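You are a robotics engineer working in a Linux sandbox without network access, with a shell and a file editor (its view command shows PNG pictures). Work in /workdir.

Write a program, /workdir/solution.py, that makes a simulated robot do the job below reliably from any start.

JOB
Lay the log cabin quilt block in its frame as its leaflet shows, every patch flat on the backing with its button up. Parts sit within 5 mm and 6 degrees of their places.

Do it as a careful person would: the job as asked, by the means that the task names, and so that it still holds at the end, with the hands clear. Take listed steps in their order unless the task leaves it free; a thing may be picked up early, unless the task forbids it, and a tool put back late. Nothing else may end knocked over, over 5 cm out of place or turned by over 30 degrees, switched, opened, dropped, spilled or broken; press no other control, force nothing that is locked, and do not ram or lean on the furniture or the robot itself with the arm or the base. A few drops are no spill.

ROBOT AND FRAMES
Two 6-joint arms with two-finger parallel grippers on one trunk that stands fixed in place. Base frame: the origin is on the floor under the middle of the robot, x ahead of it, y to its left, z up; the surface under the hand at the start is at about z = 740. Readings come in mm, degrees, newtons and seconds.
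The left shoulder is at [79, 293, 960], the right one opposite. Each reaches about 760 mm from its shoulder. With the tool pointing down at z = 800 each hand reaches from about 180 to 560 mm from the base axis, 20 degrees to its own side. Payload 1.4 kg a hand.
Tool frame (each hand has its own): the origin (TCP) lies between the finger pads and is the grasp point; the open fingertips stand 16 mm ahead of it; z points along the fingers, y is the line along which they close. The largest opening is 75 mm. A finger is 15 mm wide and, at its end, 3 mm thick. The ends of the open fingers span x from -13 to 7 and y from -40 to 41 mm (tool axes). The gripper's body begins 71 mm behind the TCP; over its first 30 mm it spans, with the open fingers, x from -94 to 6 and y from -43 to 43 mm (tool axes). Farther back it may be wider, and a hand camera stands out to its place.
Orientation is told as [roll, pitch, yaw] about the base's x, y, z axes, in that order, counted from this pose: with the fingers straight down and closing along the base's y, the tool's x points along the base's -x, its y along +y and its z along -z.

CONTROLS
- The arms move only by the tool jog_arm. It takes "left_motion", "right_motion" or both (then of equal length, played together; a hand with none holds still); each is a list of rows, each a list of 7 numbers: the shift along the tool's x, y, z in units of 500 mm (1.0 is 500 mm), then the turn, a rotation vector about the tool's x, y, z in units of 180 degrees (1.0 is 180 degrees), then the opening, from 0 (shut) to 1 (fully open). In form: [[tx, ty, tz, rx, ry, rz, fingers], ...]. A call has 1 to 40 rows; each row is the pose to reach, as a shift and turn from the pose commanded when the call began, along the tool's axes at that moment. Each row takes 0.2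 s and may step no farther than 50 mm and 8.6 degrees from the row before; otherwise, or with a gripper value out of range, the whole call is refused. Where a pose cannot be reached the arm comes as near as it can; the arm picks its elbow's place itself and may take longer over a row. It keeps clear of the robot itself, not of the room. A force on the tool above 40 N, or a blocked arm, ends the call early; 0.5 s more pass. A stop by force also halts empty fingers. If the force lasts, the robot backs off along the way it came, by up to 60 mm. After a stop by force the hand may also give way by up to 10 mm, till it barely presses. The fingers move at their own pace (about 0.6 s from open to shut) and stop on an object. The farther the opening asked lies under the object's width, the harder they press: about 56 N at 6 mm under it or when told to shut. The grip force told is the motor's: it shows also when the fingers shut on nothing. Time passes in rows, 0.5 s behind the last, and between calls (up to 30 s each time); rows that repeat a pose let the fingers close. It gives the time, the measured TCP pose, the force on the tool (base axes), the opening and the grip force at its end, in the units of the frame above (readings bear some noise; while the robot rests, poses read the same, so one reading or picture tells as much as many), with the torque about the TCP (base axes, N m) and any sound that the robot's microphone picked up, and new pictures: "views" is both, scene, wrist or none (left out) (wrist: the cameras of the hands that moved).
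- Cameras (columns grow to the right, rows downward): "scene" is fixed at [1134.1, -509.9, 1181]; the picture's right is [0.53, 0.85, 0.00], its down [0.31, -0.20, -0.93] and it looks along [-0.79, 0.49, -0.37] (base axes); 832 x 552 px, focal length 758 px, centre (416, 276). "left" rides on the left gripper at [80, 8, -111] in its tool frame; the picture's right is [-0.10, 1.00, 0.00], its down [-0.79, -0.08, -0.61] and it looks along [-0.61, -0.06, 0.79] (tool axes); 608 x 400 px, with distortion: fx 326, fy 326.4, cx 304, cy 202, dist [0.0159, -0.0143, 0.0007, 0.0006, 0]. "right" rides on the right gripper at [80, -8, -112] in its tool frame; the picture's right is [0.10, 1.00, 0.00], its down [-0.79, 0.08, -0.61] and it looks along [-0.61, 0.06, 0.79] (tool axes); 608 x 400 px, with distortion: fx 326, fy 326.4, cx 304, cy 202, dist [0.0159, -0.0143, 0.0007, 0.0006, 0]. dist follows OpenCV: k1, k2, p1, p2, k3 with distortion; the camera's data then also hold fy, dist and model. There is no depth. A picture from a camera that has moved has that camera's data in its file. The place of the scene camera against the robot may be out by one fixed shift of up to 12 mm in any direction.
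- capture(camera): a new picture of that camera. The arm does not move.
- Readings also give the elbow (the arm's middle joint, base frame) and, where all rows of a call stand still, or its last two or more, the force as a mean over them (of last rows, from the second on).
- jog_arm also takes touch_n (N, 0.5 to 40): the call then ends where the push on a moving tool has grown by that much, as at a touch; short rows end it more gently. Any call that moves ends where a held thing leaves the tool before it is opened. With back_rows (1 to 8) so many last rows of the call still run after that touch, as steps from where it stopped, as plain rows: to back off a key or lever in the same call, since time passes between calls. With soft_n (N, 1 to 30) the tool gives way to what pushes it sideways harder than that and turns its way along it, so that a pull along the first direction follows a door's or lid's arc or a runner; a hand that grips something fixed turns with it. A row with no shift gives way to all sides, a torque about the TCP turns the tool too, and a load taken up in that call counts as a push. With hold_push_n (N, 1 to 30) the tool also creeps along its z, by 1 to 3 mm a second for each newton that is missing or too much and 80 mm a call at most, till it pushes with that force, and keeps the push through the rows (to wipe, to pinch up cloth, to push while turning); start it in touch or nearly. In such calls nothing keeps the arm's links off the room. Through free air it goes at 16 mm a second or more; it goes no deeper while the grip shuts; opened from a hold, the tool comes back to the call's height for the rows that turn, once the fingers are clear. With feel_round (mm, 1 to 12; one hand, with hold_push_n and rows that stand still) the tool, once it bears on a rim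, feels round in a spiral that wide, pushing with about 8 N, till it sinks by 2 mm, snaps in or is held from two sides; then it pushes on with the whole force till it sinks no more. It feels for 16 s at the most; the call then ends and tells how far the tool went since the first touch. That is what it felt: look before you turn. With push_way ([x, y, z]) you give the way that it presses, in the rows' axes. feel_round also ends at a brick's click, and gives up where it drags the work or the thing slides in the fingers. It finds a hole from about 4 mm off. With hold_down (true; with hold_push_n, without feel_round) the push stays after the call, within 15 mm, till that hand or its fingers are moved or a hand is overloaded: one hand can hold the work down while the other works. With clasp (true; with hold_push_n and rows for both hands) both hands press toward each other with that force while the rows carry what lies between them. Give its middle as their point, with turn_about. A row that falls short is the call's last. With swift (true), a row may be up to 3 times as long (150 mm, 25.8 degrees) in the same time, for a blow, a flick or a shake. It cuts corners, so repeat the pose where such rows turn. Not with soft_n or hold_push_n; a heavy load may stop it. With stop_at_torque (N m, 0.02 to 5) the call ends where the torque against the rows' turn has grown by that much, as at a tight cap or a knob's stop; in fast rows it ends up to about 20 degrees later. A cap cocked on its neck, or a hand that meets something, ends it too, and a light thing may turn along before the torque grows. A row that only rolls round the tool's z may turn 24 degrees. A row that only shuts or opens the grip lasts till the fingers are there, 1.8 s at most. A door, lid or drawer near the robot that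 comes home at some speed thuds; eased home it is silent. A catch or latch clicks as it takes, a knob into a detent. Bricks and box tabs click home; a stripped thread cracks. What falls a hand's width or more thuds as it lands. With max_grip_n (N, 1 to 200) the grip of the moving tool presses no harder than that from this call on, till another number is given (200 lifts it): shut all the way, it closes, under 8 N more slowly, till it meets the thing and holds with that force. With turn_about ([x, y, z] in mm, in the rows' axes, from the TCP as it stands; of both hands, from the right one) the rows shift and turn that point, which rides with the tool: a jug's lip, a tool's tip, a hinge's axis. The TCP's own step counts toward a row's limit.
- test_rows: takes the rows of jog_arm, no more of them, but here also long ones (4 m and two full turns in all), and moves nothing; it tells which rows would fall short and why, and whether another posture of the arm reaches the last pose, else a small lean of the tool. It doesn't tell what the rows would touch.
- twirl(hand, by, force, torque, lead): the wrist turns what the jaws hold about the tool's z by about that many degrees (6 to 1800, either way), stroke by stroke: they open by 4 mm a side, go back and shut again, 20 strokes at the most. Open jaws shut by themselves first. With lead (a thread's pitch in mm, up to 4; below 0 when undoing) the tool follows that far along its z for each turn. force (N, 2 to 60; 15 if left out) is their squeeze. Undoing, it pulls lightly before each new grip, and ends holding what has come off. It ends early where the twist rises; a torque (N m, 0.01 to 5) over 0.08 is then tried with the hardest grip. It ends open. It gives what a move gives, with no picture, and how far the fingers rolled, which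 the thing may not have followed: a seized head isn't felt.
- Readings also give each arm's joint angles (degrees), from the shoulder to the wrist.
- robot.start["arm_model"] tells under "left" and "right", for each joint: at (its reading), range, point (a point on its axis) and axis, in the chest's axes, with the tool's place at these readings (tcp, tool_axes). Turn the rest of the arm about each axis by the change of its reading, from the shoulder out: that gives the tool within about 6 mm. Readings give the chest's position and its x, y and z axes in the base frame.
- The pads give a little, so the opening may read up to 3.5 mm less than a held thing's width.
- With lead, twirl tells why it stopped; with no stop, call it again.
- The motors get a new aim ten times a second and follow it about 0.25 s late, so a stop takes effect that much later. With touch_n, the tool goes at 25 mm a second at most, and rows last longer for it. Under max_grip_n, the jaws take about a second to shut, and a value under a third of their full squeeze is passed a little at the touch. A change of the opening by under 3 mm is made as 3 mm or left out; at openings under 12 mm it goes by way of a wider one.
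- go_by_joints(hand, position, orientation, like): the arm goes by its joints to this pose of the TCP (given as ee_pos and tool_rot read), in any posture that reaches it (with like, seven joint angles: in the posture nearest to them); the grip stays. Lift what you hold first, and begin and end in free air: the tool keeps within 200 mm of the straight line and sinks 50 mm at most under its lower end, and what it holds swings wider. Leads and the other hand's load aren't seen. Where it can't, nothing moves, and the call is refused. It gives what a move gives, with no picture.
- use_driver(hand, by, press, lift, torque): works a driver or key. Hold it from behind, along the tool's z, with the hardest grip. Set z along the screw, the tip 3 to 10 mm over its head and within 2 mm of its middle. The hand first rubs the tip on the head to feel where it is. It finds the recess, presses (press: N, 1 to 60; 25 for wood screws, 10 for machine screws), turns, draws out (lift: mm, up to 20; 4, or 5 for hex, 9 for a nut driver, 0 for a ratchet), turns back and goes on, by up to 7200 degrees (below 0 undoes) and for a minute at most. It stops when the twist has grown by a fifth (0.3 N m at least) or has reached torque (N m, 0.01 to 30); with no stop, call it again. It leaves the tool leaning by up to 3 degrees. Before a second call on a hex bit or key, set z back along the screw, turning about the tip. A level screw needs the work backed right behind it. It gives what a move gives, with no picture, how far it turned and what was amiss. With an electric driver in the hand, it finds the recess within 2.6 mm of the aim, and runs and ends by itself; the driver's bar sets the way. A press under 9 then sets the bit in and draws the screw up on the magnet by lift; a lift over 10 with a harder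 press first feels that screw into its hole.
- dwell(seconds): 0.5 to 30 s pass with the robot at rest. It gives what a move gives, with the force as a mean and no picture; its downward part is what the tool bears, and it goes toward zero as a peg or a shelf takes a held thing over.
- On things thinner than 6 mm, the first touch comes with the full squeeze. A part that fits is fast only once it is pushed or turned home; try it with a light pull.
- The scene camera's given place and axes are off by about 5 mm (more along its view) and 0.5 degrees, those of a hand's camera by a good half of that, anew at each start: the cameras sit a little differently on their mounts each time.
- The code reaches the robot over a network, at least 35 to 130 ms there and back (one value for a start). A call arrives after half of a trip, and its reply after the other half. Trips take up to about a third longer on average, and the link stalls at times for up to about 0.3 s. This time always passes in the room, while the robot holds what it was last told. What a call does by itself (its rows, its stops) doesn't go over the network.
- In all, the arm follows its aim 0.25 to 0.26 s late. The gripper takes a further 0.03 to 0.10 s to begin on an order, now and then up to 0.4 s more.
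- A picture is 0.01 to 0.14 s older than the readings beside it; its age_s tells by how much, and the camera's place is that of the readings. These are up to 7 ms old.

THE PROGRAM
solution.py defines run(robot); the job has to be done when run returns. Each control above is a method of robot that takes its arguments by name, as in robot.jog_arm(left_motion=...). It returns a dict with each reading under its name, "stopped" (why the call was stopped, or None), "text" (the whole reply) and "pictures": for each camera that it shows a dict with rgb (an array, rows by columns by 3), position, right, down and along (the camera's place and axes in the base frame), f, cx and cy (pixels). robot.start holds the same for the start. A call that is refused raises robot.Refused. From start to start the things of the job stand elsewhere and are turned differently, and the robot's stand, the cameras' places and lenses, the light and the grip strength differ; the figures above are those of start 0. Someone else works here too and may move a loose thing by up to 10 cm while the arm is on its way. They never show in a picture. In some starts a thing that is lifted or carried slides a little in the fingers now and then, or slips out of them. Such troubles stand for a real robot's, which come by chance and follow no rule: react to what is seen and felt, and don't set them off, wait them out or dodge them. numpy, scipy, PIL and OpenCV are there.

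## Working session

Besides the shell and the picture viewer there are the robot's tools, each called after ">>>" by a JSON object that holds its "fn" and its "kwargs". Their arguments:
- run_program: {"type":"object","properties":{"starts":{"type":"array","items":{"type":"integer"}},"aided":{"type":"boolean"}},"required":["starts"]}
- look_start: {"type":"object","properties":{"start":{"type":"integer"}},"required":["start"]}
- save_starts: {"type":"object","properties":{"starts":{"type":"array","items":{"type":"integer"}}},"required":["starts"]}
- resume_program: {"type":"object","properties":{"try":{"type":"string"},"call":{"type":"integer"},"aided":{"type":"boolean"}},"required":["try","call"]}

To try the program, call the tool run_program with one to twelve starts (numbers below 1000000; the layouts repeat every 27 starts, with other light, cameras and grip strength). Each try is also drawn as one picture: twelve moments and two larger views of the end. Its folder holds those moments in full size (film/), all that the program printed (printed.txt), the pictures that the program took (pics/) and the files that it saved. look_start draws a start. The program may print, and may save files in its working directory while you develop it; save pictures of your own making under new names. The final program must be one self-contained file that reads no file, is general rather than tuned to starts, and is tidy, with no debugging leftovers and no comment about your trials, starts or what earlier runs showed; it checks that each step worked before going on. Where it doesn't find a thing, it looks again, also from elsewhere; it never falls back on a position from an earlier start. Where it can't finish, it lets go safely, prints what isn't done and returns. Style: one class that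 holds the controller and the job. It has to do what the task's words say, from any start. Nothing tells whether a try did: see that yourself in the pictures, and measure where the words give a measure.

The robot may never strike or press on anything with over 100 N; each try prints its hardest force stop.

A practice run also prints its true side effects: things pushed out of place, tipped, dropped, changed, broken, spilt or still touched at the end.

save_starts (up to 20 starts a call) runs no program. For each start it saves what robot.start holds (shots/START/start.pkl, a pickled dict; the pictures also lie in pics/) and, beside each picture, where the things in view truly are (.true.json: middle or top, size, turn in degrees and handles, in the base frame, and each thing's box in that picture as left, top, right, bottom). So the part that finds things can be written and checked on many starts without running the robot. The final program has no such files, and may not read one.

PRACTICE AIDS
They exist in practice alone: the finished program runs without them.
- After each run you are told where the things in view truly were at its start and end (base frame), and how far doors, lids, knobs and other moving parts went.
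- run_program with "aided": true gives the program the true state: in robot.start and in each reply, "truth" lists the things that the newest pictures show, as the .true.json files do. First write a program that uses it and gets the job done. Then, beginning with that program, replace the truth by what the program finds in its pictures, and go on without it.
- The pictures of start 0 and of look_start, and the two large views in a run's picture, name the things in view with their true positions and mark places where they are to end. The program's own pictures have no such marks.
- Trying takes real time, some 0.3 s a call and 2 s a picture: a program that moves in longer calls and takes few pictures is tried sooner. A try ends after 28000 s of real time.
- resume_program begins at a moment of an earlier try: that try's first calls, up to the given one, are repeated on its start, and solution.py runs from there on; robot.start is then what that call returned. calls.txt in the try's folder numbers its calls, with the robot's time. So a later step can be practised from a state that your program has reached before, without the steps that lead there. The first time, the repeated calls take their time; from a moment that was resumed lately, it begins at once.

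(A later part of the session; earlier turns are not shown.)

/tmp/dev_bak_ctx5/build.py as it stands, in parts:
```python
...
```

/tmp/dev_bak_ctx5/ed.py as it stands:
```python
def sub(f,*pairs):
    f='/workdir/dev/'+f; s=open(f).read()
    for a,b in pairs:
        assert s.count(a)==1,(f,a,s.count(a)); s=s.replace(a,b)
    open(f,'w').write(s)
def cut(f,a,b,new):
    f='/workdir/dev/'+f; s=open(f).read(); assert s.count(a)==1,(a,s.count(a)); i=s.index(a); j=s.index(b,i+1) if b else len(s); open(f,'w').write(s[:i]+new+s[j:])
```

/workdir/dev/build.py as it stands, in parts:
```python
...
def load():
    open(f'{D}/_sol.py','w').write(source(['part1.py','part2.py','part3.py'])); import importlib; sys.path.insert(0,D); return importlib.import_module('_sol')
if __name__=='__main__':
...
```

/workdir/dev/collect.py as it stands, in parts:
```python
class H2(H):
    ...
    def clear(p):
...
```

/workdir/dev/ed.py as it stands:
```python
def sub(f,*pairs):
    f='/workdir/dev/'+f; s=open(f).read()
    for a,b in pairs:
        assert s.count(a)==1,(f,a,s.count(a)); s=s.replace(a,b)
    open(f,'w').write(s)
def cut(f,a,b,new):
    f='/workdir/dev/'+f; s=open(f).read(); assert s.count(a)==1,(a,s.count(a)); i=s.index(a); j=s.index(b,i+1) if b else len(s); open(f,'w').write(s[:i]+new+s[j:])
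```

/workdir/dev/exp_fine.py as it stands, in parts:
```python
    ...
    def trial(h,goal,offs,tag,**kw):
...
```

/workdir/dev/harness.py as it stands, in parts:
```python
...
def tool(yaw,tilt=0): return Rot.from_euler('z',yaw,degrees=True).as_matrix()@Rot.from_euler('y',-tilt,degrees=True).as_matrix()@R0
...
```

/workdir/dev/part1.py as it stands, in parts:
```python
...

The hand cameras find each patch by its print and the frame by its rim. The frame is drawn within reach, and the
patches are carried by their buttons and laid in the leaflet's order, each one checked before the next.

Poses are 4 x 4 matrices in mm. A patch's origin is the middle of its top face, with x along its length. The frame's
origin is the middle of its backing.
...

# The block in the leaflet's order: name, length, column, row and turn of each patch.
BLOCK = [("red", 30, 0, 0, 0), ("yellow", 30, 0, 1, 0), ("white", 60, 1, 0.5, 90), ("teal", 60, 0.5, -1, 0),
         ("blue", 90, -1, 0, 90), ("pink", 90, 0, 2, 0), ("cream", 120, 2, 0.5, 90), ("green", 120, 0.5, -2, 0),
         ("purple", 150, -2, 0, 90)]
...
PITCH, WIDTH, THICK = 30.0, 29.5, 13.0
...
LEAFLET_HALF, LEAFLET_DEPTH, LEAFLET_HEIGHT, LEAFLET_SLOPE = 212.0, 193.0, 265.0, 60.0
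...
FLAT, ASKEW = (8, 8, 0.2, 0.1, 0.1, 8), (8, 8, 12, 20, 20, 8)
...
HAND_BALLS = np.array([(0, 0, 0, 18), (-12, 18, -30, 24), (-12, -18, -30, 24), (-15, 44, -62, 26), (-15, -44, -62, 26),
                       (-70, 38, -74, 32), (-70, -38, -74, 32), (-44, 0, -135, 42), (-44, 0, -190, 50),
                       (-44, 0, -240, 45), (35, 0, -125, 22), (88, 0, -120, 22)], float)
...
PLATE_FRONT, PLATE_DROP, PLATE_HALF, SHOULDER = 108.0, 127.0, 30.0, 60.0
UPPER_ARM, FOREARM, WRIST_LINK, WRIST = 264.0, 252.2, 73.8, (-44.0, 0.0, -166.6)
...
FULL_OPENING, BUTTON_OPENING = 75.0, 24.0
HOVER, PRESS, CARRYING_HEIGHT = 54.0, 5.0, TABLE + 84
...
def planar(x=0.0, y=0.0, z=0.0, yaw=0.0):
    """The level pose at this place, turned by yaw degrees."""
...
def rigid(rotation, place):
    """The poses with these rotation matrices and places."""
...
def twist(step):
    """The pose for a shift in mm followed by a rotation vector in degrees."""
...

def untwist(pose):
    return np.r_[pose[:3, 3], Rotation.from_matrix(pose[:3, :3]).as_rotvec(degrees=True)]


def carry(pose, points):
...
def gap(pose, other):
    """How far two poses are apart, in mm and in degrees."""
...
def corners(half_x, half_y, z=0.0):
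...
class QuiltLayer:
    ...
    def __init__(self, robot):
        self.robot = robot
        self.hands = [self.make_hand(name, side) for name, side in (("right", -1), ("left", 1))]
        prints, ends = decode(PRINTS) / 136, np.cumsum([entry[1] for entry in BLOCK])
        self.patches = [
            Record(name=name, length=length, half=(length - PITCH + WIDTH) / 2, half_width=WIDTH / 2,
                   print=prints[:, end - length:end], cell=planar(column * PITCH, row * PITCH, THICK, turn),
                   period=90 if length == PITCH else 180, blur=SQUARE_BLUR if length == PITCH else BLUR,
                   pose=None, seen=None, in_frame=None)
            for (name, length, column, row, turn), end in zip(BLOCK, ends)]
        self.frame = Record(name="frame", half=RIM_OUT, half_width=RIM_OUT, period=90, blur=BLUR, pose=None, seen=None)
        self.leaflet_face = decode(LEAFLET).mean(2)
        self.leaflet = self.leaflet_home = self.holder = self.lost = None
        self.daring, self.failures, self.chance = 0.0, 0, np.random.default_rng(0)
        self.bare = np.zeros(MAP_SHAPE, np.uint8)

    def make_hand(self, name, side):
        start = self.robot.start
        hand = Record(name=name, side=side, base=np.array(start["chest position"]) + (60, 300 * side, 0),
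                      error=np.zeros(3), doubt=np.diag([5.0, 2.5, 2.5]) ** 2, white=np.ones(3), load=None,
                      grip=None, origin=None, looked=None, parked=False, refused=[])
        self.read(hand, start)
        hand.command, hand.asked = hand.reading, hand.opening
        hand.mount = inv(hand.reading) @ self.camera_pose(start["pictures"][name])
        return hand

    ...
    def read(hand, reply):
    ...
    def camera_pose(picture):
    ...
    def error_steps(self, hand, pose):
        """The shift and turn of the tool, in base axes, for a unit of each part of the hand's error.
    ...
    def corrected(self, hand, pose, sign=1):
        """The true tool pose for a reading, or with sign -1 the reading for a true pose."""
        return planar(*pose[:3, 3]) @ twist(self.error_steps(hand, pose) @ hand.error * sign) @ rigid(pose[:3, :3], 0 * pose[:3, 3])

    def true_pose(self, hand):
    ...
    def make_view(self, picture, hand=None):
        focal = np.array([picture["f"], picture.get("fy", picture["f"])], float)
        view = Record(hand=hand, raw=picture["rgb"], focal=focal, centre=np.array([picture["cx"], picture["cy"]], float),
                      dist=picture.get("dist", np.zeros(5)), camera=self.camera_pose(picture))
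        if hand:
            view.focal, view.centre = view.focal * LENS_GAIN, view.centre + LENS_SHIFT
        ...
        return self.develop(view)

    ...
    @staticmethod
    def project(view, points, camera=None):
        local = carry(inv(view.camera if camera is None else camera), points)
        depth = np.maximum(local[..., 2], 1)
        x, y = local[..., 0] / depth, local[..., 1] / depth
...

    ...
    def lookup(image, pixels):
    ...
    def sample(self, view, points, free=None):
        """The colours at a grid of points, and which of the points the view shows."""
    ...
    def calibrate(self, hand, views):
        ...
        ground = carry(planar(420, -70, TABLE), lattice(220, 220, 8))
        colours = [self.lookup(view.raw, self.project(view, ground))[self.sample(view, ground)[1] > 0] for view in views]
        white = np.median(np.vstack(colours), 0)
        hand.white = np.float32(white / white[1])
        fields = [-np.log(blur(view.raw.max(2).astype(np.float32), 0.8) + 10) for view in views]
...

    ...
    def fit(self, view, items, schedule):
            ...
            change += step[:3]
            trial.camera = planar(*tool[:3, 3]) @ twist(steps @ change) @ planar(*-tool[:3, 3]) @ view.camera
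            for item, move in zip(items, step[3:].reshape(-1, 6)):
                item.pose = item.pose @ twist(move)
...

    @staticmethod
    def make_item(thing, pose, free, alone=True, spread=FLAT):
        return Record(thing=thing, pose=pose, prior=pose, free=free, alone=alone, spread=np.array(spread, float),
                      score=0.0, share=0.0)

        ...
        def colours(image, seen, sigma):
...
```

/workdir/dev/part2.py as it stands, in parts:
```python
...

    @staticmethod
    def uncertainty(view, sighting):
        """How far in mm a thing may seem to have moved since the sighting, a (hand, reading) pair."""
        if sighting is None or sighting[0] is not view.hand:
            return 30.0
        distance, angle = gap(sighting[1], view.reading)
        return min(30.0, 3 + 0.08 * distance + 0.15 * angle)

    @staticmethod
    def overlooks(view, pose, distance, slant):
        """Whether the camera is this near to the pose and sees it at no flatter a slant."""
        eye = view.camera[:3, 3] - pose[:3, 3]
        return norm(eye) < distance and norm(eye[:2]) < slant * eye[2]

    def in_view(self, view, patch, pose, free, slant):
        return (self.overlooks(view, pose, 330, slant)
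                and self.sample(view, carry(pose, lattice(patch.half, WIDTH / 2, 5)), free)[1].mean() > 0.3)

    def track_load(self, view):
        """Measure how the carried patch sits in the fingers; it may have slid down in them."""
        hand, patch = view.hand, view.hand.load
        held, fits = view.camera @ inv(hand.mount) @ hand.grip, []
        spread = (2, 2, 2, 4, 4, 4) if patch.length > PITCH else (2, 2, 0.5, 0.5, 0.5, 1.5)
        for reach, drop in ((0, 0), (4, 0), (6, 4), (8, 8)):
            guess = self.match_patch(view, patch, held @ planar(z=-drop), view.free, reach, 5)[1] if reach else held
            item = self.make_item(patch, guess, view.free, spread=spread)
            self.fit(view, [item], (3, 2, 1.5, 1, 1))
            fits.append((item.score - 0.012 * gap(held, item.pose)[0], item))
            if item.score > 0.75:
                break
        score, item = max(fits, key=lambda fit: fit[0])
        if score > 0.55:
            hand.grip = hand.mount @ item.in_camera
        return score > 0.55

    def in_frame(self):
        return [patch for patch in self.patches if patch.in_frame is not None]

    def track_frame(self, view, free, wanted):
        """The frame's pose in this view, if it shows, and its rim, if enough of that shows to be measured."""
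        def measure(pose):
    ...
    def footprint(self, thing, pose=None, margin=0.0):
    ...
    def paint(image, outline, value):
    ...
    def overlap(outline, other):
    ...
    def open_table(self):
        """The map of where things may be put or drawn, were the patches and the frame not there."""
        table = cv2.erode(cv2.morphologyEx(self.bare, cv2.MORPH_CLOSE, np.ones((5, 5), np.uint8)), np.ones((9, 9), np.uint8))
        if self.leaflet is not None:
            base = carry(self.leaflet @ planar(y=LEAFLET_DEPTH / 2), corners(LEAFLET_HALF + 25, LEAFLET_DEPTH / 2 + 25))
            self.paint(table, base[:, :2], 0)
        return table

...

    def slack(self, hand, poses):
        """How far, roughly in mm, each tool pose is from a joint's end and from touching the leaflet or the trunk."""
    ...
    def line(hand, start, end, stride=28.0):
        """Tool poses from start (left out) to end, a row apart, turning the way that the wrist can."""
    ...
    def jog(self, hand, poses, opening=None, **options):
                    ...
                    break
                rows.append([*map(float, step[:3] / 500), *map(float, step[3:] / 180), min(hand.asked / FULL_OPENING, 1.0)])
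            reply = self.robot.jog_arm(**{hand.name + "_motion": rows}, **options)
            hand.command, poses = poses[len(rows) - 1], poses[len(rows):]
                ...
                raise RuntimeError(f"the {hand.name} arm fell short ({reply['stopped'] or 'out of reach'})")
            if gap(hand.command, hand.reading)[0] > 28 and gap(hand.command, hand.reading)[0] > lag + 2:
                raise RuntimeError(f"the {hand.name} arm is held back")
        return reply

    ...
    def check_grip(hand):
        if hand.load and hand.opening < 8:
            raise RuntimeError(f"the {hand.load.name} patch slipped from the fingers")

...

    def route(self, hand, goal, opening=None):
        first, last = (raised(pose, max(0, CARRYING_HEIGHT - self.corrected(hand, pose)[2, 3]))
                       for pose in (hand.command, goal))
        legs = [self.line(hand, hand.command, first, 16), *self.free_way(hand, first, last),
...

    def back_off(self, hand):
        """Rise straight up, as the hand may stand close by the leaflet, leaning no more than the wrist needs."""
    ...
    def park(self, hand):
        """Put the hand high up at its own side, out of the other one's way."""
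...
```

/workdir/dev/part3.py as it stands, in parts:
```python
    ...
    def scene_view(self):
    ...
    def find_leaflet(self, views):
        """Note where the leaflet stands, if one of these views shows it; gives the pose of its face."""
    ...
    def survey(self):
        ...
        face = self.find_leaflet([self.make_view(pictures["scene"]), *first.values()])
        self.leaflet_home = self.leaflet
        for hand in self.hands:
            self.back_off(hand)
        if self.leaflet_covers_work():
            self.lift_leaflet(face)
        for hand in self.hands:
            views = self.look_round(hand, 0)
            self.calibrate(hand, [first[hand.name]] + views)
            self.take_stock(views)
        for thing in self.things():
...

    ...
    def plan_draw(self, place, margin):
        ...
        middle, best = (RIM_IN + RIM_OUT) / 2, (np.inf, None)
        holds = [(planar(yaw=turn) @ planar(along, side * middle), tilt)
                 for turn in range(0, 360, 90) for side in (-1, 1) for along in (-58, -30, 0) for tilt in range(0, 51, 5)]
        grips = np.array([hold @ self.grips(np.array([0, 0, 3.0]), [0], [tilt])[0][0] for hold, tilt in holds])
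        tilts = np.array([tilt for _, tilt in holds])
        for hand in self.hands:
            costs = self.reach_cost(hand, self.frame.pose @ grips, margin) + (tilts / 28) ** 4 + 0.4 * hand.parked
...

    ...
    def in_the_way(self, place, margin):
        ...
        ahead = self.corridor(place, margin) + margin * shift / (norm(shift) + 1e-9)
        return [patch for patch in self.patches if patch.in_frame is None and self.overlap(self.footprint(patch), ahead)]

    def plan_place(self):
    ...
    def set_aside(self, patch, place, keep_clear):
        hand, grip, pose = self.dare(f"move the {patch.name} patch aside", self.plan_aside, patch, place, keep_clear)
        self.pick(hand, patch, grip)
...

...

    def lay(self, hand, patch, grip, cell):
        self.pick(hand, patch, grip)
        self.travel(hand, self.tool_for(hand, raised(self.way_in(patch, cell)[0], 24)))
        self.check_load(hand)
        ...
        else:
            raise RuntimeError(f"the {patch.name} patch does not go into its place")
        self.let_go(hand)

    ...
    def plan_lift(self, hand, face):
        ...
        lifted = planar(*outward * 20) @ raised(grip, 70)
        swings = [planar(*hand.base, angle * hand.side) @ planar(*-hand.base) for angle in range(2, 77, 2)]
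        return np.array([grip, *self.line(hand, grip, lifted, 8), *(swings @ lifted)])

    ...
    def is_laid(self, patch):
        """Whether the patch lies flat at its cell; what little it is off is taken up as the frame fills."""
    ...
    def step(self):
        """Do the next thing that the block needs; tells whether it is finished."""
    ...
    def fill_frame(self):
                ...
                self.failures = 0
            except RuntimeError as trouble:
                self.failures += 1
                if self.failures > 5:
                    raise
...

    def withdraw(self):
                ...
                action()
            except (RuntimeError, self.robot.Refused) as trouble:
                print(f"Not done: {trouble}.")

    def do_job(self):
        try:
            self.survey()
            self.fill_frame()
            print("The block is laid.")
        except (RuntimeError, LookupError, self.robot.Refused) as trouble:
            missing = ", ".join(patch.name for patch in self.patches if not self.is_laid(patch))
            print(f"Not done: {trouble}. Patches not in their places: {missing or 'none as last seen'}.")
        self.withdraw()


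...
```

```bash
cd /workdir/dev && cp -r ../dev /tmp/dev_backup_ctx7 && python - <<'E'
from ed import *
sub('part1.py',
('''The hand cameras find each patch by its print and the frame by its rim. The frame is drawn within reach, and the
patches are carried by their buttons and laid in the leaflet's order, each one checked before the next.
''','''The hand cameras find each patch by its print and the frame by its rim. The frame is drawn within reach, and the
patches are carried by their buttons and laid in the leaflet's order, each one checked before the next. The arms keep
clear of the leaflet; if it stands on the work, one hand holds it aside meanwhile and then puts it back.
'''),
('''def untwist(pose):
''','''def twist_about(point, step):
    """The motion, in base axes, that turns about this point and shifts."""
    return planar(*point) @ twist(step) @ planar(*-point)


def untwist(pose):
'''),
("""        return planar(*pose[:3, 3]) @ twist(self.error_steps(hand, pose) @ hand.error * sign) @ rigid(pose[:3, :3], 0 * pose[:3, 3])
""","""        return twist_about(pose[:3, 3], self.error_steps(hand, pose) @ hand.error * sign) @ pose
"""),
("""            trial.camera = planar(*tool[:3, 3]) @ twist(steps @ change) @ planar(*-tool[:3, 3]) @ view.camera
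""","""            trial.camera = twist_about(tool[:3, 3], steps @ change) @ view.camera
"""),
("""        focal = np.array([picture["f"], picture.get("fy", picture["f"])], float)
        view = Record(hand=hand, raw=picture["rgb"], focal=focal, centre=np.array([picture["cx"], picture["cy"]], float),
                      dist=picture.get("dist", np.zeros(5)), camera=self.camera_pose(picture))
""","""        \"\"\"A picture with its lens and, for a hand's camera, the readings that go with it.\"\"\"
        view = Record(hand=hand, raw=picture["rgb"], camera=self.camera_pose(picture),
                      focal=np.array([picture["f"], picture.get("fy", picture["f"])], float),
                      centre=np.array([picture["cx"], picture["cy"]], float), dist=picture.get("dist", np.zeros(5)))
"""),
("""        colours = [self.lookup(view.raw, self.project(view, ground))[self.sample(view, ground)[1] > 0] for view in views]
""","""        colours = [self.lookup(view.raw, self.project(view, ground))[self.sample(view, ground)[1] > 0]
                   for view in views]
"""),
("""    def project(view, points, camera=None):
""","""    def project(view, points, camera=None):
        \"\"\"The pixels at which the view shows these points.\"\"\"
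"""),
("""    def make_hand(self, name, side):
""","""    def make_hand(self, name, side):
        \"\"\"An arm's state. Its error is how it lies off its readings; load and grip are what it carries, and how.\"\"\"
"""),
("""    def make_item(thing, pose, free, alone=True, spread=FLAT):
""","""    def make_item(thing, pose, free, alone=True, spread=FLAT):
        \"\"\"A thing to be fitted to the free pixels of a view; alone means that no other patch lies against it.\"\"\"
"""),
("""            Record(name=name, length=length, half=(length - PITCH + WIDTH) / 2, half_width=WIDTH / 2,
""","""            Record(name=f"{colour} patch", length=length, half=(length - PITCH + WIDTH) / 2, half_width=WIDTH / 2,
"""),
("for (name, length, column, row, turn), end in zip(BLOCK, ends)]","for (colour, length, column, row, turn), end in zip(BLOCK, ends)]"),
("# The block in the leaflet's order: name, length,","# The block in the leaflet's order: colour, length,"),
)
sub('part2.py',
("""        table = cv2.erode(cv2.morphologyEx(self.bare, cv2.MORPH_CLOSE, np.ones((5, 5), np.uint8)), np.ones((9, 9), np.uint8))
""","""        table = cv2.morphologyEx(self.bare, cv2.MORPH_CLOSE, np.ones((5, 5), np.uint8))
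        table = cv2.erode(table, np.ones((9, 9), np.uint8))
"""),
("""            base = carry(self.leaflet @ planar(y=LEAFLET_DEPTH / 2), corners(LEAFLET_HALF + 25, LEAFLET_DEPTH / 2 + 25))
            self.paint(table, base[:, :2], 0)
""","""            foot = carry(self.leaflet @ planar(y=LEAFLET_DEPTH / 2), corners(LEAFLET_HALF + 25, LEAFLET_DEPTH / 2 + 25))
            self.paint(table, foot[:, :2], 0)
"""),
("""                rows.append([*map(float, step[:3] / 500), *map(float, step[3:] / 180), min(hand.asked / FULL_OPENING, 1.0)])
""","""                rows.append(np.r_[step[:3] / 500, step[3:] / 180, min(hand.asked / FULL_OPENING, 1.0)].tolist())
"""),
("""            if gap(hand.command, hand.reading)[0] > 28 and gap(hand.command, hand.reading)[0] > lag + 2:
""","""            if gap(hand.command, hand.reading)[0] > max(28, lag + 2):
"""),
('f"the {hand.load.name} patch slipped','f"the {hand.load.name} slipped'),
('''    def route(self, hand, goal, opening=None):
''','''    def route(self, hand, goal, opening=None):
        """Go up to carrying height, across by a free way and down to the goal, which is given as it will read."""
'''))
cut('part2.py','    def slack(self, hand, poses):','    @staticmethod\n    def line(','''    @staticmethod
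    def posture(hand, poses):
        """For each tool pose, the elbow's place and how far, roughly in mm, the nearest joint is from its end."""
        side, down = poses[..., :3, 0], poses[..., :3, 2]
        wrist = poses[..., :3, :3] @ WRIST + poses[..., :3, 3] - hand.base
        radius = norm(wrist[..., :2], axis=-1)
        out, up = wrist * (1, 1, 0) / radius[..., None], np.array([0, 0, 1.0])
        pitch = np.arctan2((down * out).sum(-1), down[..., 2]) % (2 * np.pi)
        far, high = radius - 20 - WRIST_LINK * np.sin(pitch), wrist[..., 2] - WRIST_LINK * np.cos(pitch)
        span = np.hypot(far, high)
        bend = np.arccos(np.clip((span ** 2 - UPPER_ARM ** 2 - FOREARM ** 2) / (2 * UPPER_ARM * FOREARM), -1, 1))
        lift = np.arctan2(far, high) - np.arctan2(FOREARM * np.sin(bend), UPPER_ARM + FOREARM * np.cos(bend))
        unrolled = np.cos(pitch)[..., None] * out - np.sin(pitch)[..., None] * up
        roll = np.arctan2((np.cross(unrolled, side) * down).sum(-1), (unrolled * side).sum(-1))
        elbow = hand.base + 20 * out + UPPER_ARM * (np.sin(lift)[..., None] * out + np.cos(lift)[..., None] * up)
        limits = [513 - span, radius - 90, 3 * (158 - np.degrees(bend)), 2 * (117 - abs(np.degrees(roll))),
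                  4 * (87.5 - abs(np.degrees(pitch - lift - bend) - 13.8))]
        return elbow, np.min(limits, 0)

    def leaflet_distance(self, points):
        """How far these points are from the wedge that the leaflet's board and foot enclose."""
        x, y, z = np.moveaxis(carry(inv(self.leaflet), points), -1, 0)
        face = z * np.cos(np.radians(LEAFLET_SLOPE)) - y * np.sin(np.radians(LEAFLET_SLOPE))
        section = np.max([face, y - LEAFLET_DEPTH, z - LEAFLET_HEIGHT, 0 * x], 0)
        return np.hypot(section, np.maximum(abs(x) - LEAFLET_HALF, 0))

    def slack(self, hand, poses):
        """How far, roughly in mm, each tool pose is from a joint's end and from touching the leaflet or the trunk."""
        (elbow, joints), balls = self.posture(hand, poses), HAND_BALLS
        if hand.load:
            ends = carry(hand.grip, [(sign * (hand.load.half - 12), 0, -6) for sign in (-1, 1)])
            balls = np.vstack([balls, np.column_stack([ends, (16, 16)])])
        middles = np.einsum("...ij,nj->...ni", poses[..., :3, :3], balls[:, :3]) + poses[..., None, :3, 3]
        x, y, z = np.moveaxis(middles - hand.base, -1, 0)
        plate = np.hypot(np.maximum(x - PLATE_FRONT, 0), np.maximum(abs(z + PLATE_DROP) - PLATE_HALF, 0))
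        shoulder = norm([x, y, np.minimum(z + 60, 0)], axis=0) - SHOULDER
        limits = [joints, (np.minimum(plate, shoulder) - balls[:, 3]).min(-1) + self.daring / 2]
        for pose in hand.refused:
            limits.append(norm((poses - pose)[..., :3, :] * (50, 50, 50, 1), axis=(-2, -1)) - 15)
        if self.leaflet is not None:
            wrist = middles[..., 9:10, :]
            forearm = wrist + (elbow[..., None, :] - wrist) * [[0.25], [0.5], [0.75], [1]]
            room = self.leaflet_distance(np.concatenate([middles, forearm], -2)) - np.r_[balls[:, 3], 42, 42, 42, 50]
            limits.append(room.min(-1) - 15 + self.daring)
        return np.min(limits, 0)

''')
sub('part3.py',
("""        holds = [(planar(yaw=turn) @ planar(along, side * middle), tilt)
                 for turn in range(0, 360, 90) for side in (-1, 1) for along in (-58, -30, 0) for tilt in range(0, 51, 5)]
        grips = np.array([hold @ self.grips(np.array([0, 0, 3.0]), [0], [tilt])[0][0] for hold, tilt in holds])
        tilts = np.array([tilt for _, tilt in holds])
""","""        holds = [planar(yaw=turn) @ planar(along, side * middle)
                 for turn in range(0, 360, 90) for side in (-1, 1) for along in (-58, -30, 0)]
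        leaning, _, tilts = self.grips(np.array([0, 0, 3.0]), [0], np.arange(0, 51, 5))
        grips, tilts = np.concatenate([hold @ leaning for hold in holds]), np.tile(tilts, len(holds))
"""),
("""        return [patch for patch in self.patches if patch.in_frame is None and self.overlap(self.footprint(patch), ahead)]
""","""        loose = [patch for patch in self.patches if patch.in_frame is None]
        return [patch for patch in loose if self.overlap(self.footprint(patch), ahead)]
"""),
('f"move the {patch.name} patch aside"','f"move the {patch.name} aside"'),
('f"the {patch.name} patch does not go','f"the {patch.name} does not go'),
("""        swings = [planar(*hand.base, angle * hand.side) @ planar(*-hand.base) for angle in range(2, 77, 2)]
""","""        swings = [twist_about(hand.base, (0, 0, 0, 0, 0, angle * hand.side)) for angle in range(2, 77, 2)]
"""),
("""        self.leaflet_home = self.leaflet
        for hand in self.hands:
            self.back_off(hand)
""","""        for hand in self.hands:
            self.back_off(hand)
        if self.leaflet is None:
            for hand in self.hands:
                self.park(hand)
            face = self.find_leaflet([self.scene_view(), *map(self.snapshot, self.hands)])
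        self.leaflet_home = self.leaflet
"""),
("""    def lay(self, hand, patch, grip, cell):
""","""    def lay(self, hand, patch, grip, cell):
        \"\"\"Carry a patch to its cell and work it in; it is let go only once it lies on the backing.\"\"\"
"""),
("""            except RuntimeError as trouble:
                self.failures += 1
""","""            except (RuntimeError, self.robot.Refused) as trouble:
                self.failures += 1
"""),
("""        except (RuntimeError, LookupError, self.robot.Refused) as trouble:
            missing = ", ".join(patch.name for patch in self.patches if not self.is_laid(patch))
            print(f"Not done: {trouble}. Patches not in their places: {missing or 'none as last seen'}.")
""","""        except Exception as trouble:
            missing = ", ".join(patch.name for patch in self.patches if not self.is_laid(patch))
            print(f"Not done: {trouble}. Not in place when last seen: {missing or 'no patch'}.")
"""),
("""    def do_job(self):
""","""    def do_job(self):
        \"\"\"Lay the block, or say what is left undone; either way the hands end empty and clear.\"\"\"
"""))
E
sed -n 1,66p part1.py; cd ..; python dev/build.py; awk 'length>120{print FILENAME":"FNR": "$0}' solution.py; python dev/t_plan.py 0 4 11 | tr -s ' '
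```

```text
"""Lay the log cabin quilt block in its frame.

The hand cameras find each patch by its print and the frame by its rim. The frame is drawn within reach, and the
patches are carried by their buttons and laid in the leaflet's order, each one checked before the next. The arms keep
clear of the leaflet; if it stands on the work, one hand holds it aside meanwhile and then puts it back.

Poses are 4 x 4 matrices in mm. A patch's origin is the middle of its top face, with x along its length. The frame's
origin is the middle of its backing.
"""
import base64
from contextlib import suppress
from functools import partial
from heapq import heappop, heappush
from types import SimpleNamespace as Record

import cv2
import numpy as np
from numpy.linalg import inv, norm
from scipy.spatial.transform import Rotation

# The block in the leaflet's order: colour, length, column, row and turn of each patch.
BLOCK = [("red", 30, 0, 0, 0), ("yellow", 30, 0, 1, 0), ("white", 60, 1, 0.5, 90), ("teal", 60, 0.5, -1, 0),
         ("blue", 90, -1, 0, 90), ("pink", 90, 0, 2, 0), ("cream", 120, 2, 0.5, 90), ("green", 120, 0.5, -2, 0),
         ("purple", 150, -2, 0, 90)]
TABLE, TABLE_EDGE = 740.0, 150.0
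PITCH, WIDTH, THICK = 30.0, 29.5, 13.0
# The button's radius at several heights.
BUTTON = [(0, 7.3), (2.3, 7.3), (4.5, 7.3), (6.8, 7.3), (9, 7.3), (11, 6.5), (12.5, 5)]
BACKING, RIM_TOP, RIM_IN, RIM_OUT = 8.2, 9.7, 75.5, 89.5
WOOD, LINEN = np.array([1.0, 0.73, 0.47]) * 0.7, np.array([1.0, 0.95, 0.8])
# The leaflet is a board that leans back over its foot; its origin is the middle of the board's lower edge.
LEAFLET_HALF, LEAFLET_DEPTH, LEAFLET_HEIGHT, LEAFLET_SLOPE = 212.0, 193.0, 265.0, 60.0
BOARD_MIDDLE = np.array([0.0, 76.0, 131.6])

# Outline of the two shut fingers as a hand camera sees it, in tool axes.
FINGERS = np.array([
    [(-42.7, -2.1, -29.8), (-4.7, 0.0, 11.1), (8.5, -1.4, 16.3), (6.3, -8.3, -11.9), (6.2, -24.2, -49.3),
     (6.3, -24.3, -59.9)],
    [(-43.6, 0.7, -28.3), (-6.6, -1.6, 14.6), (7.3, -0.4, 18.8), (7.4, 5.6, -12.7), (8.5, 21.6, -52.9),
     (9.0, 19.9, -59.2)]])
# The least doubt that one picture leaves about a pose, in mm and degrees.
BLUR, SQUARE_BLUR = np.array([0.15, 0.15, 0.5, 0.3, 0.3, 0.1]), np.array([0.3, 0.3, 2.5, 2.0, 2.0, 0.8])
# How far a fit may stray from its guess, for a thing that lies flat and for one that may lie askew.
FLAT, ASKEW = (8, 8, 0.2, 0.1, 0.1, 8), (8, 8, 12, 20, 20, 8)
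LENS_GAIN, LENS_SHIFT = 1.01, (-0.5, 1.8)
# Balls that enclose the hand: middle in tool axes, and radius.
HAND_BALLS = np.array([(0, 0, 0, 18), (-12, 18, -30, 24), (-12, -18, -30, 24), (-15, 44, -62, 26), (-15, -44, -62, 26),
                       (-70, 38, -74, 32), (-70, -38, -74, 32), (-44, 0, -135, 42), (-44, 0, -190, 50),
                       (-44, 0, -240, 45), (35, 0, -125, 22), (88, 0, -120, 22)], float)
# The plate that carries the arms: its front, its middle below the shoulders and half its height; the shoulders' radius.
PLATE_FRONT, PLATE_DROP, PLATE_HALF, SHOULDER = 108.0, 127.0, 30.0, 60.0
UPPER_ARM, FOREARM, WRIST_LINK, WRIST = 264.0, 252.2, 73.8, (-44.0, 0.0, -166.6)
PIVOT = (-35.0, 0.0, -230.0)
FULL_OPENING, BUTTON_OPENING = 75.0, 24.0
HOVER, PRESS, CARRYING_HEIGHT = 54.0, 5.0, TABLE + 84
# How far a hand that comes down stays outside and above its command.
TRAIL_OUT, TRAIL_UP = 1.0, 3.0
# The points of the table that are looked at first.
SURVEY = [(640, -110), (510, -220), (350, -270), (240, -190), (250, -20), (400, -20), (240, 230), (400, 140), (580, 70)]
MAP_CORNER, MAP_CELL, MAP_SHAPE = np.array([100.0, -600.0]), 4.0, (300, 200)


def planar(x=0.0, y=0.0, z=0.0, yaw=0.0):
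    """The level pose at this place, turned by yaw degrees."""
    cos, sin = np.cos(np.radians(yaw)), np.sin(np.radians(yaw))
    return np.array([[cos, -sin, 0, x], [sin, cos, 0, y], [0, 0, 1, z], [0, 0, 0, 1.0]])
1699 lines
0 [ 480. -195.] [pir0] [pur10] Fl25 r5 [yel5] r5 r5 r0 r0 r0 r10 r10 r0 768 6s
4 [ 510. -180.] [rer10] [pul5] [pir53] Fl50 r5 r20 [whl5] r0 r0 [bll5] r5 r5 r15 r5 r0 940 8s
11 [ 480. -210.] [ter0] Fr45 !10 [rel45] r0 r0 r0 r0 r5 r20 r0 r20 [pul5] r5 797 6s
```

```bash
cd /workdir/dev && python - <<'E'
from ed import *
sub('part1.py',
("""TABLE, TABLE_EDGE = 740.0, 150.0
PITCH, WIDTH, THICK = 30.0, 29.5, 13.0
""","""# The table's height, and the nearest that it may come to the trunk.
TABLE, TABLE_EDGE = 740.0, 150.0
# The block's grid, and a patch's width and thickness.
PITCH, WIDTH, THICK = 30.0, 29.5, 13.0
"""),
("""BACKING, RIM_TOP, RIM_IN, RIM_OUT = 8.2, 9.7, 75.5, 89.5
""","""# The frame: the backing's height, the rim's height above it, the rim's inner and outer half widths, and the colours.
BACKING, RIM_TOP, RIM_IN, RIM_OUT = 8.2, 9.7, 75.5, 89.5
"""),
("""LENS_GAIN, LENS_SHIFT = 1.01, (-0.5, 1.8)
""","""# Corrections to a hand camera's focal length and centre.
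LENS_GAIN, LENS_SHIFT = 1.01, (-0.5, 1.8)
"""),
("""UPPER_ARM, FOREARM, WRIST_LINK, WRIST = 264.0, 252.2, 73.8, (-44.0, 0.0, -166.6)
PIVOT = (-35.0, 0.0, -230.0)
""","""# The arm's links; in tool axes, the wrist and the point about which the hand leans off its reading.
UPPER_ARM, FOREARM, WRIST_LINK = 264.0, 252.2, 73.8
WRIST, PIVOT = (-44.0, 0.0, -166.6), (-35.0, 0.0, -230.0)
"""),
("""HOVER, PRESS, CARRYING_HEIGHT""","""# How high a hand waits over a thing, how far below the backing a patch is pressed, and the lowest that a hand travels.
HOVER, PRESS, CARRYING_HEIGHT"""),
("""MAP_CORNER, MAP_CELL, MAP_SHAPE =""","""# The map of the table, with columns along x and rows along y.
MAP_CORNER, MAP_CELL, MAP_SHAPE ="""))
E
cd ..; python dev/build.py; awk 'length>120{print FILENAME":"FNR": "$0}' solution.py; grep -n "open(\|pickle\|truth\|Debug" solution.py | head
cat > dev/judge.py <<'E'
# judge the end state of a run from the truth saved in its folder
import sys,glob,os
for d in sorted(glob.glob(f'/workdir/runs/{sys.argv[1]}_start*'))[:1]: print(os.listdir(d))
E
python dev/judge.py 028
```

```text
1706 lines
['film', 'calls.txt', 'solution.py', 'trace.txt', 'printed.txt', 'pics', 'log.pkl', 'film.png', 'states.pkl']
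```

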